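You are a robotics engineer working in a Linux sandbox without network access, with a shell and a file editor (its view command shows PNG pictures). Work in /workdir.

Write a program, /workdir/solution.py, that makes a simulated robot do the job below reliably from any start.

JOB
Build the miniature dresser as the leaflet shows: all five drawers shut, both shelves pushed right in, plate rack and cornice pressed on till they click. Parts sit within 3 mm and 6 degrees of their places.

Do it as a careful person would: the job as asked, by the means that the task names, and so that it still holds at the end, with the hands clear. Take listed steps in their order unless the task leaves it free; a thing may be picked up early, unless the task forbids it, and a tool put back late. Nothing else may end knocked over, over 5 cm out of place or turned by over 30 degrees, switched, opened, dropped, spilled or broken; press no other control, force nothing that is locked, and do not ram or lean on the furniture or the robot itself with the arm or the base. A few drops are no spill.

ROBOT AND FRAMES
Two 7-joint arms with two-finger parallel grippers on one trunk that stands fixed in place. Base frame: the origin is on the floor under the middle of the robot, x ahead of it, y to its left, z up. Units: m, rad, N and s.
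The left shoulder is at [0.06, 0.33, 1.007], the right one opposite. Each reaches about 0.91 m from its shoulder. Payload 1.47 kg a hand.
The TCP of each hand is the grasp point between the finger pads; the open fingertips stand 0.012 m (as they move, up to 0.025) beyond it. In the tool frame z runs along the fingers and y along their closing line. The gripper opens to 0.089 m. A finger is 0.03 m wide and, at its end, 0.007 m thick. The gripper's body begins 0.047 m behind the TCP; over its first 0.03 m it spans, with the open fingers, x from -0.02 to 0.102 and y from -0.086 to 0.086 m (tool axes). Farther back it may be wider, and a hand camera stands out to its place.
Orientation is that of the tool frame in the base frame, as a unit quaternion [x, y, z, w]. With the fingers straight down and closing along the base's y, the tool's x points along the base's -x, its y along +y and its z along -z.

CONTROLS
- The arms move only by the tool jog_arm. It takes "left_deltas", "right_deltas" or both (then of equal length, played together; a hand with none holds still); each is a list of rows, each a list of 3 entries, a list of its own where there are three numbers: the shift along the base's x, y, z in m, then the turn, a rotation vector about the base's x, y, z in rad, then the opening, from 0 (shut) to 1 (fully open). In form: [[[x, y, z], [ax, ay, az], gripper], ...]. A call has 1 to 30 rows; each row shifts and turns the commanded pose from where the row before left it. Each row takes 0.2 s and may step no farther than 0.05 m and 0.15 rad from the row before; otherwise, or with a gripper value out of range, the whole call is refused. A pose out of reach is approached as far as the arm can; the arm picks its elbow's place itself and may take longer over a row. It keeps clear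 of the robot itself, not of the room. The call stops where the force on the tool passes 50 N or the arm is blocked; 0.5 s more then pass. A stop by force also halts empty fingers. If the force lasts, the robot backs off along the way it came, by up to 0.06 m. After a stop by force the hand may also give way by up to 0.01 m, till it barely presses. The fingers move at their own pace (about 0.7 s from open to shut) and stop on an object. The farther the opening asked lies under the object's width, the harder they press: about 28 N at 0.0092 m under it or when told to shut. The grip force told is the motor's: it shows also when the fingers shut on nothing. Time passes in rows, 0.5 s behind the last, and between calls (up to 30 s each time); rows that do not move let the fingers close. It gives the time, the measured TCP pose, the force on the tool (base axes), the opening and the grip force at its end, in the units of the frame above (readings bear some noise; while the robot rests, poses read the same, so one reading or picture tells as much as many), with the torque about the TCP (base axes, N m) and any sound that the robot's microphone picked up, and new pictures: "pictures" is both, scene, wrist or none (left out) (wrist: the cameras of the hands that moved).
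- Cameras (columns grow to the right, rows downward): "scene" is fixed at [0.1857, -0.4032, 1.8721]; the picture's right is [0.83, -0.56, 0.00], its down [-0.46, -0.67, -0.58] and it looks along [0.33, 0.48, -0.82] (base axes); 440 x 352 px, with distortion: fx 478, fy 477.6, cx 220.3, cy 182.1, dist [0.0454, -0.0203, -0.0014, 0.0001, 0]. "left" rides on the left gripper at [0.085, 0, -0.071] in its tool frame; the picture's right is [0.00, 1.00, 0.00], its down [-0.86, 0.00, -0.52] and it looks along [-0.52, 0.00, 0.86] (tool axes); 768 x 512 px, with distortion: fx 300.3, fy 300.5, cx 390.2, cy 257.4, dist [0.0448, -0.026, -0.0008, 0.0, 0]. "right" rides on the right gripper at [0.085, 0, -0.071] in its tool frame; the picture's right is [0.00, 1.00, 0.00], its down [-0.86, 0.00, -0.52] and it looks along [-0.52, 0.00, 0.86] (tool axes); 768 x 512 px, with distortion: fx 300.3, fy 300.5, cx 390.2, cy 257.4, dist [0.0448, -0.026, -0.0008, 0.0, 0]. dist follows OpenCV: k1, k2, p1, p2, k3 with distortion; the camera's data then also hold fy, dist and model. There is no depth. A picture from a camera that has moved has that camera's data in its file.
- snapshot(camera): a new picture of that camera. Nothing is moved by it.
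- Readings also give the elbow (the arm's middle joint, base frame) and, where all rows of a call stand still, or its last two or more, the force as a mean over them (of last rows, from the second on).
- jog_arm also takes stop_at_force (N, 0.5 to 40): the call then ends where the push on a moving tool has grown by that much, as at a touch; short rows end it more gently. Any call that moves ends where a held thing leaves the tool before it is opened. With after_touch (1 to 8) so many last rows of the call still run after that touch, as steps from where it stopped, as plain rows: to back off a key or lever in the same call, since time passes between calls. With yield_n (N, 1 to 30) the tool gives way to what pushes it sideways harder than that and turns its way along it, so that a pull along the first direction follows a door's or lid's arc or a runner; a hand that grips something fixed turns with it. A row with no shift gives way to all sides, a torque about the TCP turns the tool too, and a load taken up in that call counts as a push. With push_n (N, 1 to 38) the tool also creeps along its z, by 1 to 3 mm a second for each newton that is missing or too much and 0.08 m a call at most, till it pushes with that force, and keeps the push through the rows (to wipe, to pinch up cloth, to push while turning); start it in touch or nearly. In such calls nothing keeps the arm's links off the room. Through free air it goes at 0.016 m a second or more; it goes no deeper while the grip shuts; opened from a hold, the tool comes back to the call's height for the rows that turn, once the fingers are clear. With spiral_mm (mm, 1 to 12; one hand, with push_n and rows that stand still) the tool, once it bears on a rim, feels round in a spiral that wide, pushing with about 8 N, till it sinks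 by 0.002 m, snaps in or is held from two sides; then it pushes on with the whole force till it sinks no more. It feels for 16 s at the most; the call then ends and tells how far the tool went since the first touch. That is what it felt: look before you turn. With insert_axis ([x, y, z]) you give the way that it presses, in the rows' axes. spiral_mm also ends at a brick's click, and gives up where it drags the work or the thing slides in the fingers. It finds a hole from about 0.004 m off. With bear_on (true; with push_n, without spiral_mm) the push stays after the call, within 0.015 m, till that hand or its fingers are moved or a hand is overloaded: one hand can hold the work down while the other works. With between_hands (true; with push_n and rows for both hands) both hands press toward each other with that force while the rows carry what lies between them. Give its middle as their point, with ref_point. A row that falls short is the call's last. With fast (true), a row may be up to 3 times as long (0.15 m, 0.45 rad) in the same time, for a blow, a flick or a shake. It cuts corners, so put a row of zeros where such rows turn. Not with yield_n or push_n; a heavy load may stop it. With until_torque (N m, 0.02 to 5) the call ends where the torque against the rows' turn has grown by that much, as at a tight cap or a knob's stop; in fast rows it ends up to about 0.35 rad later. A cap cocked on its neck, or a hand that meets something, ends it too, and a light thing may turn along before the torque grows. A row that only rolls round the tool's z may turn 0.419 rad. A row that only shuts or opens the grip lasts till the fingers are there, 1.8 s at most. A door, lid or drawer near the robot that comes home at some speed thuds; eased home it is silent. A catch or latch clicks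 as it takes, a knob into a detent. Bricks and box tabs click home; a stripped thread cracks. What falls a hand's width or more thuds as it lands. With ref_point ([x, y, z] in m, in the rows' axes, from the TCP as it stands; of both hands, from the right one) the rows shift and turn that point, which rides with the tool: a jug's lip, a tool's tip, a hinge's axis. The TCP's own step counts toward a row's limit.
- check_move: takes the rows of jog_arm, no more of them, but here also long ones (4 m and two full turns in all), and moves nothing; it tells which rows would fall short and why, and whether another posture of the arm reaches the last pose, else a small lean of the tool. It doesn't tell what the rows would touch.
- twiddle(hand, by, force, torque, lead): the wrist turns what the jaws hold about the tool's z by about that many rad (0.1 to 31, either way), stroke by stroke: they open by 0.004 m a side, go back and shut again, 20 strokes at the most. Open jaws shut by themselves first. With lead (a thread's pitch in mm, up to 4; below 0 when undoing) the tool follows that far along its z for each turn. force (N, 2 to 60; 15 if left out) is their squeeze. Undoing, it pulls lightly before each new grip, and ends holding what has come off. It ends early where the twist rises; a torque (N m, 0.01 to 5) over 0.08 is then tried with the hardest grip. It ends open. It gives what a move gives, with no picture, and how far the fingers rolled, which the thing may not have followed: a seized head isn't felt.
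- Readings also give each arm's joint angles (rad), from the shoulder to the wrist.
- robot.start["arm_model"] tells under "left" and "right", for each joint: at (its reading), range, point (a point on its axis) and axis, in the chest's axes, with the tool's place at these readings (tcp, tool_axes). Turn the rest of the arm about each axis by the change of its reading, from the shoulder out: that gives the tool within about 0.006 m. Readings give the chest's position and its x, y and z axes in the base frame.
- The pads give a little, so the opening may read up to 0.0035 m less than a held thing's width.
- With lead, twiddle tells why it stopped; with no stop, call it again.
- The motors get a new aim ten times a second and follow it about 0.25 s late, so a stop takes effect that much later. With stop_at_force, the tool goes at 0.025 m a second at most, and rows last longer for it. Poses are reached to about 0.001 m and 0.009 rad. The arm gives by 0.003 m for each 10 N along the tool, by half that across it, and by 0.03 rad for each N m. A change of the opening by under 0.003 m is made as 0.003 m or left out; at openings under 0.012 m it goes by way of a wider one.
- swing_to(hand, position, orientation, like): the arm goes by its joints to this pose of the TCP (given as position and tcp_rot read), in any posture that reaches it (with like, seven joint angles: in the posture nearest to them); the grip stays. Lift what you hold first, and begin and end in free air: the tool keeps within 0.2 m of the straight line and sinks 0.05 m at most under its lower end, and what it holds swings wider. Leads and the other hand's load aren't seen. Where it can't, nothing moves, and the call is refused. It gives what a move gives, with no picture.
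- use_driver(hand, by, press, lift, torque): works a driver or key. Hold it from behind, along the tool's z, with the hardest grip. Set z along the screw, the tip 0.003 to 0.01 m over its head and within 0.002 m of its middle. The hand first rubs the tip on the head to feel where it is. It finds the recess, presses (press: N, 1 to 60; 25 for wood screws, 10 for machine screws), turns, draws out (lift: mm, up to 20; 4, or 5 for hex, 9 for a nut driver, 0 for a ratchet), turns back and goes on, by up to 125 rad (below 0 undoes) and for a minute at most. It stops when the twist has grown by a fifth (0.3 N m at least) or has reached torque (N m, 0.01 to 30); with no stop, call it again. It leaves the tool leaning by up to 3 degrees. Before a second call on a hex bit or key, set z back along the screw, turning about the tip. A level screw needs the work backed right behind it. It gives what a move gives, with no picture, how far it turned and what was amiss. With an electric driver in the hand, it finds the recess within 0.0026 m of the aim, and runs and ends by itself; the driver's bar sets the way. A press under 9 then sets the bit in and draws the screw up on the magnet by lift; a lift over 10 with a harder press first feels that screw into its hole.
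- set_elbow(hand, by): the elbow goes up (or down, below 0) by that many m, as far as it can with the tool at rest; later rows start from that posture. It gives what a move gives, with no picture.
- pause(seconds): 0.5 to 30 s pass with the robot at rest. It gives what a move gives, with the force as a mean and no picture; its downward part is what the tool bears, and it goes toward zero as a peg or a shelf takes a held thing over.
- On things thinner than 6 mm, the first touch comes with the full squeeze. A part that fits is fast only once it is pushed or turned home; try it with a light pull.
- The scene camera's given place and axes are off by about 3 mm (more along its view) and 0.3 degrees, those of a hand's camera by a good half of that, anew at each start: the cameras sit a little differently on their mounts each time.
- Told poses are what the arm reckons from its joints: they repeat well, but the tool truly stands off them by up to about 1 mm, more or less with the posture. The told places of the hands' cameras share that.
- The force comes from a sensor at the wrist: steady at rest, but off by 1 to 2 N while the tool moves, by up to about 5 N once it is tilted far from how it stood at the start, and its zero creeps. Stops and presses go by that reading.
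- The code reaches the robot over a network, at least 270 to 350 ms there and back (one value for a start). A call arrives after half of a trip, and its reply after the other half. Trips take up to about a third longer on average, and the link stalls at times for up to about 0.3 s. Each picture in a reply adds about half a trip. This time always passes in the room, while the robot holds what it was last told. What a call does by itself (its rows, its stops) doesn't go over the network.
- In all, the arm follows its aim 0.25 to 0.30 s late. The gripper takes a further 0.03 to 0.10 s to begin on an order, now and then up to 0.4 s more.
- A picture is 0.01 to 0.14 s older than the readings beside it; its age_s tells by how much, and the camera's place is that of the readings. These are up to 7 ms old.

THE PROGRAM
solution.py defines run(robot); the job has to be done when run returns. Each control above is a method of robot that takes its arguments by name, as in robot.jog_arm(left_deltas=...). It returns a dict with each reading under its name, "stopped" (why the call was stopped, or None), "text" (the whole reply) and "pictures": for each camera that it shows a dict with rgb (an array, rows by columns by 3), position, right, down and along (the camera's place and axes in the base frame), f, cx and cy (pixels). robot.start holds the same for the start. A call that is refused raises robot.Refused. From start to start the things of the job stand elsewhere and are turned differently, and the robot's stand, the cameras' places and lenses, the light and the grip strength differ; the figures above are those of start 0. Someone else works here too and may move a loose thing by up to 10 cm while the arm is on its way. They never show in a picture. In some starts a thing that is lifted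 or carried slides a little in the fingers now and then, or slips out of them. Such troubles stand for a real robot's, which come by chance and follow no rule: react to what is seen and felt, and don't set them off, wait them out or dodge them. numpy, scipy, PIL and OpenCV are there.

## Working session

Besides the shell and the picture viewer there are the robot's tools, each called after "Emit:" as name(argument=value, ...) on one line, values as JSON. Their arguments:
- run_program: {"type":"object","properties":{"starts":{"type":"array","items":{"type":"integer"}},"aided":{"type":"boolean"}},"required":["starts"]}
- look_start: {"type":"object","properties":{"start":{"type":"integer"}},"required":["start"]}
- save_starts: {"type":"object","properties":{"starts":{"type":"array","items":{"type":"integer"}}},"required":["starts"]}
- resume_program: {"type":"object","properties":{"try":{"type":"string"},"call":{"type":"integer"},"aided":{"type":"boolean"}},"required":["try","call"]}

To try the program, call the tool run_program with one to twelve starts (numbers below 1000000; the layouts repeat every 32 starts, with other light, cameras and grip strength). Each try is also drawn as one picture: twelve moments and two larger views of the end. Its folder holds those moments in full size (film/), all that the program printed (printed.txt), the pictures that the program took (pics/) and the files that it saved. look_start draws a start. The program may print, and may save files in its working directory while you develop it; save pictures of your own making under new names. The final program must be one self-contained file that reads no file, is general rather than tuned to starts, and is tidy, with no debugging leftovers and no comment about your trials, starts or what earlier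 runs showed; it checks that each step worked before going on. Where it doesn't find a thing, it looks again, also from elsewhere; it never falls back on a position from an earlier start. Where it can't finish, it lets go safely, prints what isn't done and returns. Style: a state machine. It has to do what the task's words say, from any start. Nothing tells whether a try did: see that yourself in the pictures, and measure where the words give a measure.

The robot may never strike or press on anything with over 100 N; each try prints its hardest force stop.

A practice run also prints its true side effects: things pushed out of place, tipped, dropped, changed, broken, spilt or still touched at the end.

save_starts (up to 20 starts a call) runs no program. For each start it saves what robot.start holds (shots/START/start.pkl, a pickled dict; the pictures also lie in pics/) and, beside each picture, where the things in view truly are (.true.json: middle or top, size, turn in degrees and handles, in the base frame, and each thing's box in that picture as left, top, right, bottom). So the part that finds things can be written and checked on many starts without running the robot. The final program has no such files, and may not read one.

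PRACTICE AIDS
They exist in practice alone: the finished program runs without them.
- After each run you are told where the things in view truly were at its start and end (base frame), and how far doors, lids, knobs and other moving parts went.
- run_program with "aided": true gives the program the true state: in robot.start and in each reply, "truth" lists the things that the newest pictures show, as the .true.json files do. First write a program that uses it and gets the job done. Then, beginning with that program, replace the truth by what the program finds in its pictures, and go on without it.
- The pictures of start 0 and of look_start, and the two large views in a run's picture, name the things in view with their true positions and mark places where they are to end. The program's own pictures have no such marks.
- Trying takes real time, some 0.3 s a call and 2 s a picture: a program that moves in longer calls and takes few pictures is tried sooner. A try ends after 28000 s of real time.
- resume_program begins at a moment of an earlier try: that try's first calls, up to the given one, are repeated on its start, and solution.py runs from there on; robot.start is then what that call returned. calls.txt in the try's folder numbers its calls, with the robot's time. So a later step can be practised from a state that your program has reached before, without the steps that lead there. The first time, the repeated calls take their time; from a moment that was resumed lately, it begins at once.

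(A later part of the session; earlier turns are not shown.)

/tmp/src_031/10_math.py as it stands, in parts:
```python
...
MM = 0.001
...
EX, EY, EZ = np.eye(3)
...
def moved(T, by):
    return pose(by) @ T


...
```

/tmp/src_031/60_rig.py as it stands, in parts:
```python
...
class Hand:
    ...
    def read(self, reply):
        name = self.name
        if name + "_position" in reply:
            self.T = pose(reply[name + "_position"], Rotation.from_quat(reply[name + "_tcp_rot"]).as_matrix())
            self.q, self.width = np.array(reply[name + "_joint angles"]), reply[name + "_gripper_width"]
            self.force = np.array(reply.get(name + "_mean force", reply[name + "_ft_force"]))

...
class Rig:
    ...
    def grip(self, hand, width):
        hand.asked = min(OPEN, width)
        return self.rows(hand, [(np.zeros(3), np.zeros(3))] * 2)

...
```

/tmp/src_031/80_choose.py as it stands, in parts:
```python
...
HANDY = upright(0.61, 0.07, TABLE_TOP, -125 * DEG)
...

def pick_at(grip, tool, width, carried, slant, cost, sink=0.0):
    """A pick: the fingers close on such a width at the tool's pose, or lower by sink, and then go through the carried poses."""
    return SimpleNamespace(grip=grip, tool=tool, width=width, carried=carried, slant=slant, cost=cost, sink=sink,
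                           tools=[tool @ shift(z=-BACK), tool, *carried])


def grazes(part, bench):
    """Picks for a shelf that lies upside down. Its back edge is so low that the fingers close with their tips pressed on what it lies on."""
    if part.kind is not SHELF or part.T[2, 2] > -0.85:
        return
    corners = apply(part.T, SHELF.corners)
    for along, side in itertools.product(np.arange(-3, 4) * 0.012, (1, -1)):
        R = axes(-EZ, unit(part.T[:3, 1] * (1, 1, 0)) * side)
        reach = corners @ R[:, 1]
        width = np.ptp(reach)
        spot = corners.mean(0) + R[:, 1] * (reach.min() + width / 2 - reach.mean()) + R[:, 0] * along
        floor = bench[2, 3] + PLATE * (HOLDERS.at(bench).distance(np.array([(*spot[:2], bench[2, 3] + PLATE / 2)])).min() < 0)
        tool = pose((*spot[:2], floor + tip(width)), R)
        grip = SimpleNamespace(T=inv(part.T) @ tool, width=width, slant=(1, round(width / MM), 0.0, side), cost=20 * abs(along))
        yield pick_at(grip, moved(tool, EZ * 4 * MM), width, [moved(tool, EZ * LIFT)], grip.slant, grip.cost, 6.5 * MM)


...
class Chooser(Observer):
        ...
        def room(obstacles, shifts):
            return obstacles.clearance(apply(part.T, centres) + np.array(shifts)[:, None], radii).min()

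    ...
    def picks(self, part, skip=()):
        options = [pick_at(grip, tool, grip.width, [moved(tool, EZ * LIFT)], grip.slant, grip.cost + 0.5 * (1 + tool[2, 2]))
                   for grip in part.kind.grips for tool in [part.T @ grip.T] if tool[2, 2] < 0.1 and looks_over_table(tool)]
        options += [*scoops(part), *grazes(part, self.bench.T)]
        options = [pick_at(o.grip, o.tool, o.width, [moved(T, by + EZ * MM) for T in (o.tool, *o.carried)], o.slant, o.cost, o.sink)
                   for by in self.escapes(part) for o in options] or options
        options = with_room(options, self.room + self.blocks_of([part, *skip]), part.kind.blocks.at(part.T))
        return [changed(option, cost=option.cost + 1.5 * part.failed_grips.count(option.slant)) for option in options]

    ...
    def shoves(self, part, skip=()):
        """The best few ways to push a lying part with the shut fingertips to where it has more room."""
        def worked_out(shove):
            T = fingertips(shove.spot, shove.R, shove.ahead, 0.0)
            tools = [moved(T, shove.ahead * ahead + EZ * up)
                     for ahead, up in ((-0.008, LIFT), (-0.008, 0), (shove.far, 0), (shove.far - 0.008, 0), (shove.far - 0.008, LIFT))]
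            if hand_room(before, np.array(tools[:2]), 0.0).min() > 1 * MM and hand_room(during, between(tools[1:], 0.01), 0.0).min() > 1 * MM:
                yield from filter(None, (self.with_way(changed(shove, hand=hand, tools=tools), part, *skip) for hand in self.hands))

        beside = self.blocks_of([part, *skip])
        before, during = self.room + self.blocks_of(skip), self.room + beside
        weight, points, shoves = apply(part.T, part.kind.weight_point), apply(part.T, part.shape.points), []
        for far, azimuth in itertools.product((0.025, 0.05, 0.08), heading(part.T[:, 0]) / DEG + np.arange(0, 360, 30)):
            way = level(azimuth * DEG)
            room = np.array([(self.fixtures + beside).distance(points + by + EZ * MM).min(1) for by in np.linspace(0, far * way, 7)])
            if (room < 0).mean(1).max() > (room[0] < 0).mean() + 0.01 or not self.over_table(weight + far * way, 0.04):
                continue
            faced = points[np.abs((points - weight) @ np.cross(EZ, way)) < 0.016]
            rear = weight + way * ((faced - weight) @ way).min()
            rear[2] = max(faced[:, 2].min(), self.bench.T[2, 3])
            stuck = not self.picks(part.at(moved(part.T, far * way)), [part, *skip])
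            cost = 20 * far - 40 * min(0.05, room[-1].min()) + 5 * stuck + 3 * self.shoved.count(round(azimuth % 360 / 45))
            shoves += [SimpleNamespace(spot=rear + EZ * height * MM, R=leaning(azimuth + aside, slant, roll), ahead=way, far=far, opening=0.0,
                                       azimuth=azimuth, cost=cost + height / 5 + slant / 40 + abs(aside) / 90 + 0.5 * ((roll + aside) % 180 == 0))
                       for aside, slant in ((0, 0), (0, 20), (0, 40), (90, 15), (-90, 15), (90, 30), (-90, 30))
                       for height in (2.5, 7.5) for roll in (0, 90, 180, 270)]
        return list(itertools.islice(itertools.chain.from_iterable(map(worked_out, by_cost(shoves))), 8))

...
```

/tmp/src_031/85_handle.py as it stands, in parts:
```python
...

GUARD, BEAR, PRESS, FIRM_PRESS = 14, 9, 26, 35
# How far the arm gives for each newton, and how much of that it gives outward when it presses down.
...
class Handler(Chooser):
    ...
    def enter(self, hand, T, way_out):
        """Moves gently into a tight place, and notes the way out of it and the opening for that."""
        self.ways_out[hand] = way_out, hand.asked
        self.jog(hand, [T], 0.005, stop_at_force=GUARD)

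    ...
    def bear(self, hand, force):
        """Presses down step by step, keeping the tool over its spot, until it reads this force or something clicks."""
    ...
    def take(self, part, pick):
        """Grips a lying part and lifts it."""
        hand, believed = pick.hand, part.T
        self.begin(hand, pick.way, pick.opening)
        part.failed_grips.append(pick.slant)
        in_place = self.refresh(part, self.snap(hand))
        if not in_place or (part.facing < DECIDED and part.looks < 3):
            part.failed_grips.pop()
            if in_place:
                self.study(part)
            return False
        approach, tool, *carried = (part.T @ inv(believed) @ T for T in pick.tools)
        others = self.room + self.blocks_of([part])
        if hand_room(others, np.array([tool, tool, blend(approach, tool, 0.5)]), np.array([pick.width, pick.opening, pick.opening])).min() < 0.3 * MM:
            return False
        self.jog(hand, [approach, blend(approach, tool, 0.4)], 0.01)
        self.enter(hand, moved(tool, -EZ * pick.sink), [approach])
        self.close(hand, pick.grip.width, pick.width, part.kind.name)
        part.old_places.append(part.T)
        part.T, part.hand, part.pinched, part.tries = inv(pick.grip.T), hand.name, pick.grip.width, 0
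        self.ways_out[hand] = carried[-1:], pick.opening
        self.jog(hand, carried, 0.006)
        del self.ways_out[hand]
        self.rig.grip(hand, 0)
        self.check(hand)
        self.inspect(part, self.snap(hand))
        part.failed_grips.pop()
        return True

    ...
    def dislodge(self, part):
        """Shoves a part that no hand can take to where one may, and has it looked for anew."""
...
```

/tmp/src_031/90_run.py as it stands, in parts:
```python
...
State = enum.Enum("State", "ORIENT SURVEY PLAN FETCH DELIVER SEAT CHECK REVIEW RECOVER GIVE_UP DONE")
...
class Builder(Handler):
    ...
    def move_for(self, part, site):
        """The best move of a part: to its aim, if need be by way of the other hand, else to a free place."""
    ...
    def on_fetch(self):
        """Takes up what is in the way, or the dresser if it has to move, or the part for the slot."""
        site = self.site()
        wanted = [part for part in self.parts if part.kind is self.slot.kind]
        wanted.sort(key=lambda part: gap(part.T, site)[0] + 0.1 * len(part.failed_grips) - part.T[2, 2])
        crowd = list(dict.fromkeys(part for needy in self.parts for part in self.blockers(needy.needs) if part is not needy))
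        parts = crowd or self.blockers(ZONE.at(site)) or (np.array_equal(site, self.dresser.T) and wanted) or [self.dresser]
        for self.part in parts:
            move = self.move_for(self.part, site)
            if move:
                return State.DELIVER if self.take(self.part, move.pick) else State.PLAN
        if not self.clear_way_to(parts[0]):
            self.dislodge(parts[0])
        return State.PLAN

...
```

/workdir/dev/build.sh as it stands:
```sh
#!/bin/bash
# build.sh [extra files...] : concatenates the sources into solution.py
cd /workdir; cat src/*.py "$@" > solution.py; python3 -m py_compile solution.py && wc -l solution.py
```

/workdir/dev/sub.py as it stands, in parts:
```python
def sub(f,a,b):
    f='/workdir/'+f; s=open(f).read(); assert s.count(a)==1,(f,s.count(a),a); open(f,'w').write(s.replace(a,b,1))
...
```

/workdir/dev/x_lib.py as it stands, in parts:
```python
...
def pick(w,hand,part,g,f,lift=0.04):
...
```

```bash
cd /workdir; cat > /tmp/ed.py <<'EOF'
exec(open('/workdir/dev/sub.py').read())
sub('src/80_choose.py', '''def pick_at(grip, tool, width, carried, slant, cost, sink=0.0):
    """A pick: the fingers close on such a width at the tool's pose, or lower by sink, and then go through the carried poses."""
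    return SimpleNamespace(grip=grip, tool=tool, width=width, carried=carried, slant=slant, cost=cost, sink=sink,''',
'''def pick_at(grip, tool, width, carried, slant, cost, grazing=False):
    """A pick: the fingers close on such a width at the tool's pose or, grazing, on the ground below, and then go through the carried poses."""
    return SimpleNamespace(grip=grip, tool=tool, width=width, carried=carried, slant=slant, cost=cost, grazing=grazing,''')
sub('src/80_choose.py', 'grip.slant, grip.cost, 6.5 * MM)', 'grip.slant, grip.cost, True)')
sub('src/80_choose.py', 'o.slant, o.cost, o.sink)', 'o.slant, o.cost, o.grazing)')
sub('src/80_choose.py', '''            cost = 20 * far - 40 * min(0.05, room[-1].min()) + 5 * stuck + 3 * self.shoved.count(round(azimuth % 360 / 45))
''', '''            remote = max(0, (weight + far * way)[0] - HANDY[0, 3] - 0.05)
            cost = 20 * far - 40 * min(0.05, room[-1].min()) + 5 * stuck + 50 * remote + 3 * self.shoved.count(round(azimuth % 360 / 45))
''')
sub('src/80_choose.py', 'to where it has more room."""', 'to where it has more room or is nearer."""')
sub('src/85_handle.py', '''        self.enter(hand, moved(tool, -EZ * pick.sink), [approach])
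''', '''        self.enter(hand, tool, [approach])
        if pick.grazing:
            self.bear(hand, hand.force[2] + GRAZE)
''')
sub('src/85_handle.py', 'GUARD, BEAR, PRESS, FIRM_PRESS = 14, 9, 26, 35', 'GRAZE, BEAR, GUARD, PRESS, FIRM_PRESS = 6, 9, 14, 26, 35')
sub('src/90_run.py', '''        for self.part in parts:
            move = self.move_for(self.part, site)
''', '''        for self.part in parts:
            if len(self.part.failed_grips) > 3 and self.part is not self.dresser:
                self.dislodge(self.part)
                return State.PLAN
            move = self.move_for(self.part, site)
''')
sub('src/90_run.py', '''"""Takes up what is in the way, or the dresser if it has to move, or the part for the slot."""''', '''"""Takes up what is in the way, or the dresser if it has to move, or the part for the slot. What keeps eluding the fingers is shoved."""''')
EOF
python3 /tmp/ed.py; grep -n "sink" src/*.py dev/sim.py dev/t_drop2.py dev/trace.py; sed -n 1,195p src/70_work.py; dev/lg.sh 031/46 "didn't get hold" 6 1 3 | cut -c1-220
```

```text
# ---------------------------------------------------------------- moving about

class Part(Thing):
    """A part as it is believed to lie. Facing sums up the votes against its being the other way round.

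    Burden is what it costs to put it aside. Needs is the room that has to be cleared before a hand can take it.
    """

    def __init__(self, kind, T):
        super().__init__(kind.shape, T)
        self.kind = self.plain = kind
        self.facing, self.looks, self.pinched, self.tries = 0.0, 0, 0.0, 0
        self.failed_grips, self.old_places = [], []
        self.burden, self.needs = 10 if kind is RACK else 3, Blocks()
        self.twin = turned_about(np.eye(4), kind.middle, np.eye(3)[np.abs(T[2, :3]).argmax()] * np.pi)


class Mover:
    """Knows where things are and moves the hands among them."""

    def __init__(self, robot):
        self.rig = Rig(robot)
        self.hands = self.rig.hands
        self.parts, self.parking, self.gone = [], {}, []
        self.bench = self.leaflet = None
        self.fixtures = self.room = self.unknown = Blocks()

    def furnish(self, bench, leaflet):
        self.bench, self.leaflet = Part(BENCH, bench), Part(LEAFLET, leaflet)
        self.fixtures = (HOLDERS + SURROUNDINGS).at(bench) + LEAFLET.blocks.at(leaflet)
        self.room = STAND + BENCH.blocks.at(bench) + self.fixtures
        for hand, side in zip(self.hands, (1, -1)):
            if hand not in self.parking:
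                planner = Planner(hand, self.room, OPEN)
                spots = [pose((0.36, y * side, 1.12), axes(-EZ, level(yaw * DEG))) for y in (0.3, 0.25) for yaw in range(0, 360, 45)]
                self.parking[hand] = min(filter(None, (planner.best([T]) for T in spots)), key=lambda way: way.cost).first

    def holder(self, part):
        return next((hand for hand in self.hands if hand.name == part.hand), None)

    def load(self, hand):
        return next((part for part in self.parts if part.hand == hand.name), None)

    def where(self, part):
        return self.holder(part).T @ part.T if part.hand else part.T

    def lose(self, part):
        """Forgets a part, but keeps in mind where to look for it first."""
        self.gone.append(apply(self.where(part), part.shape.centre))
        self.parts.remove(part)

    def blocks_of(self, skip=()):
        return sum((part.kind.blocks.at(self.where(part)) for part in self.parts if part not in skip), Blocks())

    def planner(self, hand, width=None, skip=(), mate=None, loaded=True):
        """A planner for this hand. The other arm counts as the given blocks, else as parked unless it holds something."""
        other, load = self.rig.other(hand), self.load(hand)
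        if mate is None:
            mate = other.blocks() if self.load(other) not in (None, *skip) else other.blocks(self.parking[other], OPEN)
        obstacles = self.room + self.unknown + self.blocks_of([load, *skip]) + mate
        return Planner(hand, obstacles, hand.width if width is None else width, load if loaded else None)

    def over_table(self, points, inset):
        spot = apply(inv(self.bench.T), points)
        return ((spot > BENCH.shape.low + inset) & (spot < BENCH.shape.high - inset))[..., :2].all(-1)

    def check(self, hand, stopped=None):
        """Raises a trouble if the hand has lost its load or was stopped."""
        load = self.load(hand)
        if load and hand.width < max(0.35 * load.pinched, load.pinched - 12 * MM):
            self.lose(load)
            raise Trouble(f"the {load.kind.name} has slipped out of the {hand.name} hand")
        if stopped:
            raise Trouble(f"the {hand.name} arm was stopped ({stopped[:100]})")

    def jog(self, hand, poses, pace=0.015, **options):
        """Moves a tool through poses. An empty hand that is stopped only because it comes off something goes on."""
        stopped = self.rig.jog(hand, poses, pace, **options)
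        if stopped and "left the tool" in stopped and not self.load(hand):
            stopped = self.rig.jog(hand, poses[-1:], pace, **options)
        self.check(hand, stopped)

    def touch(self, hand, T, force, pace=0.002):
        """Moves slowly toward a pose until the force has grown by so much. Tells whether it has."""
        stopped = self.rig.jog(hand, [T], pace, stop_at_force=force)
        self.check(hand)
        return bool(stopped)

    def make_way(self, hand, way):
        """Parks the other arm if it is empty and too near a way of this one."""
        mate = self.rig.other(hand)
        beside = Planner(hand, mate.blocks(), hand.width, self.load(hand))
        ahead = np.linspace(way.first, way.last, 4)
        if min(beside.arm_gap(ahead).min() + 0.01, beside.hand_gap(hand.arm.frames(ahead)[3]).min()) < 0.015:
            self.park(mate)

    def park(self, hand):
        if not self.load(hand) and joint_distance(hand.q, self.parking[hand]) > 0.3:
            self.swing_along(hand, self.route(hand, self.parking[hand]), self.parking[hand])

    def swing_along(self, hand, route, goal, T=None):
        """Swings an arm through postures to a goal. A posture that it doesn't get to is shunned for a while."""
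        q = goal
        try:
            if route is None:
                raise Blocked(f"the {hand.name} arm has no free way")
            for q in route:
                self.check(hand, self.rig.swing(hand, q, T if q is route[-1] else None))
        except Blocked:
            hand.shunned.append(q)
            raise

    def glide(self, hand, tools):
        """Takes the hand to the first of the tool poses in straight moves, as low as it can. Tells whether it did."""
        planner = self.planner(hand, mate=self.rig.other(hand).blocks())
        start, end = hand.T, tools[0]
        margin = min(0.012, planner.hand_gap([start, end]).min() - 1 * MM)
        other_way = turn(EZ * np.pi) if np.abs(rotvec(end @ inv(start))[2]) > 1.5 else None
        for rise, detour in itertools.product((0.0, 0.025, 0.05, 0.09, 0.14), (False, True)):
            if detour and other_way is None:
                continue
            top = max(start[2, 3], end[2, 3]) + rise
            A, B = (moved(T, EZ * (top - T[2, 3])) for T in (start, end))
            half = blend(A, B, 0.5)
            path = [A, pose(half[:3, 3], (other_way @ half)[:3, :3]) if detour else half, B, end]
            if planner.hand_gap(between([start, *path], 0.008, 0.06)).min() > margin and planner.follows([start, *path, *tools], 1.5):
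                self.jog(hand, path, 0.025)
                return planner.follows([hand.T, *tools])
        return False

    def route(self, hand, goal, wariness=None):
        """The postures that lead to a goal, or None. Given a wariness, a load stays low, and the higher it is the further over the table."""
        load = self.load(hand)

        def kept_safe(tools):
            spot = placed(tools, apply(load.T, [load.shape.centre]))[:, 0]
            height = spot[:, 2] - TABLE_TOP
            return self.over_table(spot, 0.025 + wariness * height[:, None]) & (height < 0.3)
        return self.planner(hand, mate=self.rig.other(hand).blocks()).route(goal, load and wariness and kept_safe)

    def travel(self, hand, way):
        """Brings the hand to where a way begins."""
        load = self.load(hand)
        self.make_way(hand, way)
        if (load or joint_distance(hand.q, way.first) < 0.35) and self.glide(hand, way.tools):
            return
        route = self.route(hand, way.first, 0.35)
        if route is None:
            self.park(self.rig.other(hand))
            routes = (self.route(hand, way.first, wariness) for wariness in ((0.35, 0.05, None) if load else (None,)))
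            route = next(filter(None, routes), None)
        self.swing_along(hand, route, way.first, way.tools[0])

    def begin(self, hand, way, opening):
        """Brings an empty hand to where a way begins, and opens it so far."""
        if opening < hand.asked - 0.5 * MM:
            self.rig.grip(hand, opening)
        self.travel(hand, way)
        if opening > hand.asked + 0.5 * MM:
            self.rig.grip(hand, opening)

    def arrive(self, choose):
        """Begins the option that choose gives, choosing anew if the arm is blocked. Gives that option, or None."""
        for _ in range(3):
            option = choose()
            with contextlib.suppress(Blocked):
                if option:
                    self.begin(option.hand, option.way, option.opening)
                return option
        return None

    def vantage(self, hand, points, sights, skip, mate=None, screens=Blocks()):
        """The best option for a look at the points, or None. A sight is a heading, a downward slope, a distance and a cost."""
        planner, middle = self.planner(hand, OPEN, mate=mate), np.mean(points, 0)
        screens = screens + self.blocks_of(skip) + LEAFLET.blocks.at(self.leaflet.T)
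        options = []
        for azimuth, slope, distance, cost in sights:
            ray = level(azimuth) * np.cos(slope) - EZ * np.sin(slope)
            eye = middle - ray * distance
            hidden = screens.hides(eye, points - 2 * MM * ray).mean()
            for roll in (0, 45, -45, 90, -90, 135, -135, 180):
                camera = pose(eye, axes(ray, level(azimuth) + EZ)) @ turn(EZ * roll * DEG) @ turn(-EX * 6 * DEG)
                options.append((cost + 8 * hidden + abs(roll) / 200, camera @ inv(hand.mount)))
        options.sort(key=lambda option: option[0])
        room = planner.hand_gap([T for _, T in options])
        best = None
        for cost, T in [option for option, free in zip(options, room) if free > 0.02][:80]:
            if best and cost + 0.6 > best.cost:
                break
            way = planner.best([T])
            if way and (not best or cost + 0.4 * way.cost < best.cost):
                best = SimpleNamespace(hand=hand, way=way, opening=OPEN, cost=cost + 0.4 * way.cost)
        return bestgrep: /workdir/runs/025_start46/log.txt: No such file or directory
```

```bash
cd /workdir; dev/build.sh; (time OMP_NUM_THREADS=1 python3 dev/sim.py "[2]") 2>&1 | tail -8 | cut -c1-200
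```

```text
2928 solution.py
The dresser is built.
2 9 cpu 98 t 801 wi>L ba>L wiL wiL smL smL smL plR shR+ r0.35 shR+ r0.35 coL

real	1m39.499s
user	1m39.159s
sys	0m0.312s
```

```bash
cd /workdir; cp -r src /tmp/src_032; cp solution.py /tmp/solution_032.py; grep -n "print(\|open(\|truth\|pickle\|^import\|^from" solution.py; sed -n 1,30p solution.py; python3 -m pyflakes solution.py 2>&1 | head
```

```text
1:import collections
2:import contextlib
3:import copy
4:import enum
5:import functools
6:import itertools
7:from types import SimpleNamespace
9:import cv2
10:import numpy as np
11:from scipy.spatial import ConvexHull, cKDTree
12:from scipy.spatial.transform import Rotation
2735:                print(f"{state.name}: {trouble}")
2897:        print("The dresser is built.")
2915:        print("Not done:", ", ".join(slot.name for slot in SLOTS if slot not in self.done) or "clearing the hands")
import collections
import contextlib
import copy
import enum
import functools
import itertools
from types import SimpleNamespace

import cv2
import numpy as np
from scipy.spatial import ConvexHull, cKDTree
from scipy.spatial.transform import Rotation

MM = 0.001
DEG = np.pi / 180
EX, EY, EZ = np.eye(3)


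# ---------------------------------------------------------------- poses (4 x 4)

def unit(v):
    v = np.asarray(v, float)
    return v / np.linalg.norm(v)


def pose(p=(0, 0, 0), R=None):
    T = np.eye(4)
    T[:3, 3] = p
    if R is not None:
        T[:3, :3] = R
python3.13: No module named pyflakes
```

Emit:
run_program(starts=[1000,1001,1002,1003,1004,1005,1006,1007,1008,1009])

```text
start 1000: the program ran to its end; ended at 1760 s after 440 calls; force stops 0; side effects: none; picture: runs/032_start1000/film.png
truly, at the start (base frame, m): dresser base middle [0.664, 0.06, 0.765], turned 133.0 degrees; small dresser drawer middle [0.697, 0.364, 0.738], turned 11.0 degrees; small dresser drawer middle [0.686, 0.292, 0.738], turned -95.0 degrees; small dresser drawer middle [0.638, 0.187, 0.738], turned 1.0 degrees; wide dresser drawer middle [0.615, 0.417, 0.743], turned -148.0 degrees; wide dresser drawer middle [0.556, 0.245, 0.743], turned -32.0 degrees; dresser shelf middle [0.601, -0.115, 0.748], turned -90.0 degrees; dresser shelf middle [0.659, -0.115, 0.748], turned -90.0 degrees; plate rack middle [0.837, -0.114, 0.746], turned 13.0 degrees; dresser cornice middle [0.525, -0.026, 0.739], turned -92.0 degrees; eared end slat middle [0.626, -0.269, 0.744], turned -90.0 degrees; door lever middle [0.339, 0.572, 1.021], turned to -0.0 degrees (shut 0.0, open 40.0); eared end slat middle [0.626, -0.305, 0.744], turned -90.0 degrees; eared end slat middle [0.626, -0.341, 0.744], turned -90.0 degrees; eared end slat middle [0.74, -0.269, 0.744], turned -90.0 degrees
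truly, at the end (base frame, m): dresser base middle [0.619, 0.055, 0.765], turned -127.0 degrees; small dresser drawer middle [0.591, 0.024, 0.782], turned -127.0 degrees; small dresser drawer middle [0.615, 0.057, 0.782], turned -127.0 degrees; small dresser drawer middle [0.64, 0.09, 0.782], turned -127.0 degrees; wide dresser drawer middle [0.597, 0.033, 0.757], turned -127.0 degrees; wide dresser drawer middle [0.634, 0.082, 0.757], turned -127.0 degrees; dresser shelf middle [0.601, -0.115, 0.748], turned -90.0 degrees; dresser shelf middle [0.659, -0.115, 0.748], turned -90.0 degrees; plate rack middle [0.837, -0.114, 0.746], turned 13.0 degrees; dresser cornice middle [0.732, 0.17, 0.739], turned -90.0 degrees; door lever middle [0.339, 0.572, 1.021], turned to -0.0 degrees (shut 0.0, open 40.0)
truly, parts that move: door lever turns from 0 (shut) to 40 (open) degrees: -0 at the start, -0 to -0 on the way, -0 at the end
Not done: plate rack, lower shelf, upper shelf, cornice

start 1001: the program ran to its end; ended at 1195 s after 557 calls; force stops 0; side effects: none; picture: runs/032_start1001/film.png
truly, at the start (base frame, m): dresser base middle [0.662, 0.032, 0.765], turned 22.0 degrees; small dresser drawer middle [0.64, 0.271, 0.738], turned -149.0 degrees; small dresser drawer middle [0.749, 0.199, 0.738], turned 110.0 degrees; small dresser drawer middle [0.763, 0.125, 0.738], turned -111.0 degrees; wide dresser drawer middle [0.636, 0.377, 0.743], turned -109.0 degrees; wide dresser drawer middle [0.637, 0.152, 0.743], turned 129.0 degrees; dresser shelf middle [0.651, -0.165, 0.748], turned -90.0 degrees; dresser shelf middle [0.709, -0.165, 0.748], turned -90.0 degrees; plate rack middle [0.79, -0.165, 0.787], turned -90.0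 degrees; dresser cornice middle [0.578, -0.132, 0.739], turned -115.0 degrees; door lever middle [0.389, 0.522, 1.021], turned to -0.0 degrees (shut 0.0, open 40.0); eared end slat middle [0.676, -0.319, 0.744], turned -90.0 degrees; eared end slat middle [0.676, -0.355, 0.744], turned -90.0 degrees
truly, at the end (base frame, m): dresser base middle [0.676, 0.032, 0.765], turned -124.0 degrees; small dresser drawer middle [0.672, 0.035, 0.782], turned -124.0 degrees; small dresser drawer middle [0.695, 0.068, 0.782], turned -124.0 degrees; small dresser drawer middle [0.649, 0.001, 0.782], turned -124.0 degrees; wide dresser drawer middle [0.655, 0.009, 0.757], turned -124.0 degrees; wide dresser drawer middle [0.689, 0.06, 0.757], turned -124.0 degrees; dresser shelf middle [0.683, 0.028, 0.864], turned -124.0 degrees; dresser shelf middle [0.683, 0.028, 0.836], turned -124.0 degrees; plate rack middle [0.683, 0.027, 0.845], turned -124.0 degrees; dresser cornice middle [0.681, 0.029, 0.9], turned -124.0 degrees; door lever middle [0.389, 0.522, 1.021], turned to -0.0 degrees (shut 0.0, open 40.0); door middle [0.1, 0.522, 0.999], turned to 0.0 degrees (shut 0.0, open 100.0)
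truly, parts that move: door lever turns from 0 (shut) to 40 (open) degrees: -0 at the start, -0 to -0 on the way, -0 at the end; door turns from 0 (shut) to 100 (open) degrees: 0 at the start, 0 to 0 on the way, 0 at the end
FETCH: the base isn't where it was
The dresser is built.

start 1002: the program ran to its end; ended at 1278 s after 568 calls; force stops 0; side effects: none; picture: runs/032_start1002/film.png
truly, at the start (base frame, m): dresser base middle [0.573, 0.029, 0.765], turned -20.0 degrees; small dresser drawer middle [0.787, 0.402, 0.738], turned 3.0 degrees; small dresser drawer middle [0.664, 0.3, 0.738], turned 7.0 degrees; small dresser drawer middle [0.668, 0.173, 0.738], turned -30.0 degrees; wide dresser drawer middle [0.557, 0.287, 0.743], turned -5.0 degrees; wide dresser drawer middle [0.548, 0.173, 0.743], turned 93.0 degrees; dresser shelf middle [0.601, -0.115, 0.748], turned -90.0 degrees; dresser shelf middle [0.656, -0.117, 0.748], turned -95.0 degrees; plate rack middle [0.893, -0.172, 0.744], turned -61.0 degrees; dresser cornice middle [0.524, -0.166, 0.739], turned -100.0 degrees; eared end slat middle [0.626, -0.269, 0.744], turned -90.0 degrees; eared end slat middle [0.626, -0.305, 0.744], turned -90.0 degrees; door lever middle [0.339, 0.572, 1.021], turned to -0.0 degrees (shut 0.0, open 40.0); eared end slat middle [0.626, -0.341, 0.744], turned -90.0 degrees; eared end slat middle [0.74, -0.269, 0.744], turned -90.0 degrees; eared end slat middle [0.74, -0.305, 0.744], turned -90.0 degrees
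truly, at the end (base frame, m): dresser base middle [0.661, 0.032, 0.765], turned -125.0 degrees; small dresser drawer middle [0.634, 0.001, 0.782], turned -125.0 degrees; small dresser drawer middle [0.657, 0.034, 0.782], turned -125.0 degrees; small dresser drawer middle [0.681, 0.068, 0.782], turned -125.0 degrees; wide dresser drawer middle [0.64, 0.01, 0.757], turned -125.0 degrees; wide dresser drawer middle [0.675, 0.059, 0.757], turned -125.0 degrees; dresser shelf middle [0.667, 0.027, 0.836], turned -125.0 degrees; dresser shelf middle [0.667, 0.028, 0.864], turned -125.0 degrees; plate rack middle [0.669, 0.027, 0.845], turned -125.0 degrees; dresser cornice middle [0.666, 0.028, 0.9], turned -125.0 degrees; door lever middle [0.339, 0.572, 1.021], turned to -0.0 degrees (shut 0.0, open 40.0)
truly, parts that move: door lever turns from 0 (shut) to 40 (open) degrees: -0 at the start, -0 to -0 on the way, -0 at the end
FETCH: the small drawer isn't where it was
DELIVER: the shelf has slipped out of the left hand
The dresser is built.

start 1003: the program ran to its end; ended at 1357 s after 598 calls; force stops 0; side effects: none; picture: runs/032_start1003/film.png
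truly, at the start (base frame, m): dresser base middle [0.758, 0.485, 0.765], turned -167.0 degrees; small dresser drawer middle [0.648, 0.354, 0.738], turned -90.0 degrees; small dresser drawer middle [0.718, 0.318, 0.738], turned -40.0 degrees; small dresser drawer middle [0.57, 0.22, 0.738], turned 93.0 degrees; wide dresser drawer middle [0.568, 0.309, 0.743], turned -27.0 degrees; wide dresser drawer middle [0.654, 0.104, 0.743], turned 107.0 degrees; dresser shelf middle [0.601, -0.065, 0.748], turned -90.0 degrees; dresser shelf middle [0.644, -0.063, 0.748], turned -88.0 degrees; plate rack middle [0.829, -0.066, 0.747], turned 36.0 degrees; dresser cornice middle [0.529, -0.146, 0.739], turned -89.0 degrees; door lever middle [0.339, 0.622, 1.021], turned to -0.0 degrees (shut 0.0, open 40.0); eared end slat middle [0.626, -0.219, 0.744], turned -90.0 degrees; eared end slat middle [0.626, -0.255, 0.744], turned -90.0 degrees
truly, at the end (base frame, m): dresser base middle [0.678, 0.09, 0.765], turned -125.0 degrees; small dresser drawer middle [0.652, 0.059, 0.782], turned -125.0 degrees; small dresser drawer middle [0.675, 0.092, 0.782], turned -125.0 degrees; small dresser drawer middle [0.697, 0.126, 0.782], turned -125.0 degrees; wide dresser drawer middle [0.692, 0.117, 0.757], turned -124.0 degrees; wide dresser drawer middle [0.657, 0.067, 0.757], turned -125.0 degrees; dresser shelf middle [0.685, 0.085, 0.864], turned -125.0 degrees; dresser shelf middle [0.685, 0.085, 0.836], turned -125.0 degrees; plate rack middle [0.686, 0.084, 0.845], turned -125.0 degrees; dresser cornice middle [0.683, 0.086, 0.9], turned -125.0 degrees; door lever middle [0.339, 0.622, 1.021], turned to -0.0 degrees (shut 0.0, open 40.0)
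truly, parts that move: door lever turns from 0 (shut) to 40 (open) degrees: -0 at the start, -0 to -0 on the way, -0 at the end
FETCH: the base isn't where it was
DELIVER: the lower shelf can't be lined up
The dresser is built.

start 1004: the program ran to its end; ended at 1692 s after 748 calls; force stops 0; side effects: none; picture: runs/032_start1004/film.png
truly, at the start (base frame, m): dresser base middle [0.591, 0.084, 0.765], turned 148.0 degrees; small dresser drawer middle [0.681, 0.375, 0.738], turned 84.0 degrees; small dresser drawer middle [0.705, 0.289, 0.738], turned -159.0 degrees; small dresser drawer middle [0.628, 0.198, 0.738], turned 169.0 degrees; wide dresser drawer middle [0.566, 0.393, 0.743], turned -50.0 degrees; wide dresser drawer middle [0.551, 0.199, 0.743], turned -125.0 degrees; dresser shelf middle [0.601, -0.115, 0.748], turned -90.0 degrees; dresser shelf middle [0.659, -0.115, 0.748], turned -90.0 degrees; plate rack middle [0.74, -0.115, 0.787], turned -90.0 degrees; dresser cornice middle [0.522, -0.149, 0.739], turned -91.0 degrees; door lever middle [0.339, 0.572, 1.021], turned to -0.0 degrees (shut 0.0, open 40.0)
truly, at the end (base frame, m): dresser base middle [0.63, 0.031, 0.765], turned -127.0 degrees; small dresser drawer middle [0.602, 0.001, 0.782], turned -128.0 degrees; small dresser drawer middle [0.627, 0.034, 0.782], turned -127.0 degrees; small dresser drawer middle [0.651, 0.066, 0.782], turned -127.0 degrees; wide dresser drawer middle [0.608, 0.009, 0.757], turned -127.0 degrees; wide dresser drawer middle [0.645, 0.058, 0.757], turned -127.0 degrees; dresser shelf middle [0.636, 0.027, 0.864], turned -127.0 degrees; dresser shelf middle [0.637, 0.026, 0.836], turned -127.0 degrees; plate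 rack middle [0.638, 0.025, 0.845], turned -127.0 degrees; dresser cornice middle [0.635, 0.027, 0.9], turned -127.0 degrees
truly, parts that move: door lever turns from 0 (shut) to 40 (open) degrees: -0 at the start, -0 to -0 on the way, -0 at the end
DELIVER: the dresser isn't where it was
DELIVER: the cornice has slipped out of the left hand
DELIVER: the cornice doesn't go in
DELIVER: the cornice doesn't go in
The dresser is built.

start 1005: the program ran to its end; ended at 1374 s after 594 calls; force stops 0; side effects: none; picture: runs/032_start1005/film.png
truly, at the start (base frame, m): dresser base middle [0.664, -0.011, 0.765], turned -72.0 degrees; small dresser drawer middle [0.77, 0.392, 0.738], turned -86.0 degrees; small dresser drawer middle [0.749, 0.223, 0.738], turned 179.0 degrees; small dresser drawer middle [0.684, 0.166, 0.738], turned 11.0 degrees; wide dresser drawer middle [0.616, 0.263, 0.743], turned 157.0 degrees; wide dresser drawer middle [0.618, 0.126, 0.743], turned -93.0 degrees; dresser shelf middle [0.659, -0.167, 0.748], turned -92.0 degrees; dresser shelf middle [0.709, -0.165, 0.748], turned -90.0 degrees; plate rack middle [0.78, 0.039, 0.744], turned -91.0 degrees; dresser cornice middle [0.573, -0.03, 0.739], turned 85.0 degrees; door lever middle [0.389, 0.522, 1.021], turned to -0.0 degrees (shut 0.0, open 40.0)
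truly, at the end (base frame, m): dresser base middle [0.632, 0.033, 0.765], turned -125.0 degrees; small dresser drawer middle [0.605, 0.002, 0.782], turned -126.0 degrees; small dresser drawer middle [0.629, 0.035, 0.782], turned -125.0 degrees; small dresser drawer middle [0.652, 0.068, 0.782], turned -125.0 degrees; wide dresser drawer middle [0.646, 0.06, 0.757], turned -125.0 degrees; wide dresser drawer middle [0.611, 0.01, 0.757], turned -125.0 degrees; dresser shelf middle [0.639, 0.028, 0.864], turned -125.0 degrees; dresser shelf middle [0.639, 0.028, 0.836], turned -125.0 degrees; plate rack middle [0.64, 0.027, 0.845], turned -125.0 degrees; dresser cornice middle [0.638, 0.029, 0.9], turned -125.0 degrees; door lever middle [0.389, 0.522, 1.021], turned to -0.0 degrees (shut 0.0, open 40.0); door middle [0.1, 0.522, 0.999], turned to 0.0 degrees (shut 0.0, open 100.0)
truly, parts that move: door lever turns from 0 (shut) to 40 (open) degrees: -0 at the start, -0 to -0 on the way, -0 at the end; door turns from 0 (shut) to 100 (open) degrees: 0 at the start, 0 to 0 on the way, 0 at the end
FETCH: the right arm was stopped (stopped in row 10 (right hand): the force on the tool changed by as much as was asked; the commanded)
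The dresser is built.

start 1006: the program ran to its end; ended at 1226 s after 557 calls; force stops 0; side effects: none; picture: runs/032_start1006/film.png
truly, at the start (base frame, m): dresser base middle [0.7, 0.115, 0.765], turned -172.0 degrees; small dresser drawer middle [0.685, 0.449, 0.738], turned -95.0 degrees; small dresser drawer middle [0.7, 0.362, 0.738], turned -84.0 degrees; small dresser drawer middle [0.756, 0.267, 0.738], turned -133.0 degrees; wide dresser drawer middle [0.595, 0.411, 0.743], turned -55.0 degrees; wide dresser drawer middle [0.665, 0.251, 0.743], turned 33.0 degrees; dresser shelf middle [0.643, -0.065, 0.748], turned -87.0 degrees; dresser shelf middle [0.709, -0.065, 0.748], turned -90.0 degrees; plate rack middle [0.79, -0.065, 0.787], turned -90.0 degrees; dresser cornice middle [0.566, 0.031, 0.739], turned -91.0 degrees; door lever middle [0.389, 0.622, 1.021], turned to -0.0 degrees (shut 0.0, open 40.0)
truly, at the end (base frame, m): dresser base middle [0.683, 0.086, 0.765], turned -126.0 degrees; small dresser drawer middle [0.656, 0.055, 0.782], turned -127.0 degrees; small dresser drawer middle [0.68, 0.088, 0.782], turned -126.0 degrees; small dresser drawer middle [0.704, 0.121, 0.782], turned -126.0 degrees; wide dresser drawer middle [0.662, 0.063, 0.757], turned -127.0 degrees; wide dresser drawer middle [0.698, 0.113, 0.757], turned -126.0 degrees; dresser shelf middle [0.69, 0.081, 0.864], turned -126.0 degrees; dresser shelf middle [0.69, 0.082, 0.836], turned -126.0 degrees; plate rack middle [0.691, 0.08, 0.845], turned -126.0 degrees; dresser cornice middle [0.689, 0.082, 0.9], turned -126.0 degrees; door lever middle [0.389, 0.622, 1.021], turned to -0.0 degrees (shut 0.0, open 40.0)
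truly, parts that move: door lever turns from 0 (shut) to 40 (open) degrees: -0 at the start, -0 to -0 on the way, -0 at the end
The dresser is built.

start 1007: the program ran to its end; ended at 1204 s after 537 calls; force stops 0; side effects: none; picture: runs/032_start1007/film.png
truly, at the start (base frame, m): dresser base middle [0.679, 0.037, 0.765], turned -119.0 degrees; small dresser drawer middle [0.623, 0.267, 0.738], turned 55.0 degrees; small dresser drawer middle [0.736, 0.293, 0.738], turned -167.0 degrees; small dresser drawer middle [0.561, 0.075, 0.738], turned -79.0 degrees; wide dresser drawer middle [0.564, 0.411, 0.743], turned 95.0 degrees; wide dresser drawer middle [0.539, 0.182, 0.743], turned 87.0 degrees; dresser shelf middle [0.601, -0.115, 0.748], turned -90.0 degrees; dresser shelf middle [0.659, -0.115, 0.748], turned -90.0 degrees; plate rack middle [0.731, -0.132, 0.75], turned 96.0 degrees; dresser cornice middle [0.524, -0.095, 0.739], turned 86.0 degrees; door lever middle [0.339, 0.572, 1.021], turned to -0.0 degrees (shut 0.0, open 40.0); eared end slat middle [0.626, -0.269, 0.744], turned -90.0 degrees; eared end slat middle [0.626, -0.305, 0.744], turned -90.0 degrees; eared end slat middle [0.626, -0.341, 0.744], turned -90.0 degrees
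truly, at the end (base frame, m): dresser base middle [0.65, 0.048, 0.765], turned -136.0 degrees; small dresser drawer middle [0.676, 0.079, 0.782], turned -135.0 degrees; small dresser drawer middle [0.648, 0.051, 0.782], turned -136.0 degrees; small dresser drawer middle [0.618, 0.022, 0.782], turned -136.0 degrees; wide dresser drawer middle [0.626, 0.029, 0.757], turned -136.0 degrees; wide dresser drawer middle [0.669, 0.072, 0.757], turned -135.0 degrees; dresser shelf middle [0.656, 0.042, 0.864], turned -136.0 degrees; dresser shelf middle [0.656, 0.041, 0.836], turned -136.0 degrees; plate rack middle [0.657, 0.041, 0.845], turned -136.0 degrees; dresser cornice middle [0.655, 0.043, 0.9], turned -136.0 degrees; door lever middle [0.339, 0.572, 1.021], turned to -0.0 degrees (shut 0.0, open 40.0)
truly, parts that move: door lever turns from 0 (shut) to 40 (open) degrees: -0 at the start, -0 to -0 on the way, -0 at the end
The dresser is built.

start 1008: the program ran to its end; ended at 1412 s after 616 calls; force stops 0; side effects: none; picture: runs/032_start1008/film.png
truly, at the start (base frame, m): dresser base middle [0.694, -0.017, 0.765], turned 52.0 degrees; small dresser drawer middle [0.721, 0.284, 0.738], turned 66.0 degrees; small dresser drawer middle [0.692, 0.186, 0.738], turned 122.0 degrees; small dresser drawer middle [0.706, 0.096, 0.738], turned 176.0 degrees; wide dresser drawer middle [0.629, 0.384, 0.743], turned -1.0 degrees; wide dresser drawer middle [0.596, 0.106, 0.743], turned 41.0 degrees; dresser shelf middle [0.601, -0.165, 0.748], turned -90.0 degrees; dresser shelf middle [0.659, -0.165, 0.748], turned -90.0 degrees; plate rack middle [0.74, -0.165, 0.787], turned -90.0 degrees; dresser cornice middle [0.538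, -0.044, 0.739], turned -91.0 degrees; door lever middle [0.339, 0.522, 1.021], turned to -0.0 degrees (shut 0.0, open 40.0); eared end slat middle [0.626, -0.319, 0.744], turned -90.0 degrees; eared end slat middle [0.626, -0.355, 0.744], turned -90.0 degrees; eared end slat middle [0.626, -0.391, 0.744], turned -90.0 degrees
truly, at the end (base frame, m): dresser base middle [0.618, 0.09, 0.765], turned -125.0 degrees; small dresser drawer middle [0.591, 0.059, 0.782], turned -126.0 degrees; small dresser drawer middle [0.638, 0.126, 0.782], turned -125.0 degrees; small dresser drawer middle [0.615, 0.093, 0.782], turned -125.0 degrees; wide dresser drawer middle [0.597, 0.067, 0.757], turned -125.0 degrees; wide dresser drawer middle [0.632, 0.118, 0.757], turned -125.0 degrees; dresser shelf middle [0.625, 0.085, 0.836], turned -125.0 degrees; dresser shelf middle [0.625, 0.086, 0.864], turned -125.0 degrees; plate rack middle [0.626, 0.085, 0.845], turned -125.0 degrees; dresser cornice middle [0.624, 0.086, 0.9], turned -125.0 degrees; door lever middle [0.339, 0.522, 1.021], turned to -0.0 degrees (shut 0.0, open 40.0); door middle [0.05, 0.522, 0.999], turned to 0.0 degrees (shut 0.0, open 100.0)
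truly, parts that move: door lever turns from 0 (shut) to 40 (open) degrees: -0 at the start, -0 to -0 on the way, -0 at the end; door turns from 0 (shut) to 100 (open) degrees: 0 at the start, 0 to 0 on the way, 0 at the end
FETCH: the wide drawer isn't where it was
DELIVER: the wide drawer has slipped out of the left hand
FETCH: the base has slipped out of the left hand
FETCH: the base has slipped out of the left hand
The dresser is built.

start 1009: the program ran to its end; ended at 1257 s after 544 calls; force stops 0; side effects: none; picture: runs/032_start1009/film.png
truly, at the start (base frame, m): dresser base middle [0.696, 0.14, 0.765], turned 12.0 degrees; small dresser drawer middle [0.852, 0.442, 0.738], turned 48.0 degrees; small dresser drawer middle [0.746, 0.365, 0.738], turned -114.0 degrees; small dresser drawer middle [0.712, 0.241, 0.738], turned -130.0 degrees; wide dresser drawer middle [0.635, 0.404, 0.743], turned 98.0 degrees; wide dresser drawer middle [0.597, 0.27, 0.743], turned 103.0 degrees; dresser shelf middle [0.651, -0.065, 0.748], turned -90.0 degrees; dresser shelf middle [0.697, -0.066, 0.748], turned -91.0 degrees; plate rack middle [0.826, -0.119, 0.747], turned 29.0 degrees; dresser cornice middle [0.594, -0.098, 0.739], turned -82.0 degrees; door lever middle [0.389, 0.622, 1.021], turned to -0.0 degrees (shut 0.0, open 40.0); door middle [0.1, 0.622, 0.999], turned to 0.0 degrees (shut 0.0, open 100.0)
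truly, at the end (base frame, m): dresser base middle [0.679, 0.093, 0.765], turned -126.0 degrees; small dresser drawer middle [0.652, 0.063, 0.782], turned -126.0 degrees; small dresser drawer middle [0.675, 0.095, 0.782], turned -126.0 degrees; small dresser drawer middle [0.699, 0.129, 0.782], turned -126.0 degrees; wide dresser drawer middle [0.657, 0.071, 0.757], turned -126.0 degrees; wide dresser drawer middle [0.693, 0.12, 0.757], turned -126.0 degrees; dresser shelf middle [0.685, 0.089, 0.864], turned -126.0 degrees; dresser shelf middle [0.685, 0.088, 0.836], turned -126.0 degrees; plate rack middle [0.687, 0.088, 0.845], turned -126.0 degrees; dresser cornice middle [0.684, 0.089, 0.9], turned -126.0 degrees
truly, parts that move: door lever turns from 0 (shut) to 40 (open) degrees: -0 at the start, -0 to -0 on the way, -0 at the end; door turns from 0 (shut) to 100 (open) degrees: 0 at the start, 0 to 0 on the way, 0 at the end
The dresser is built.
```

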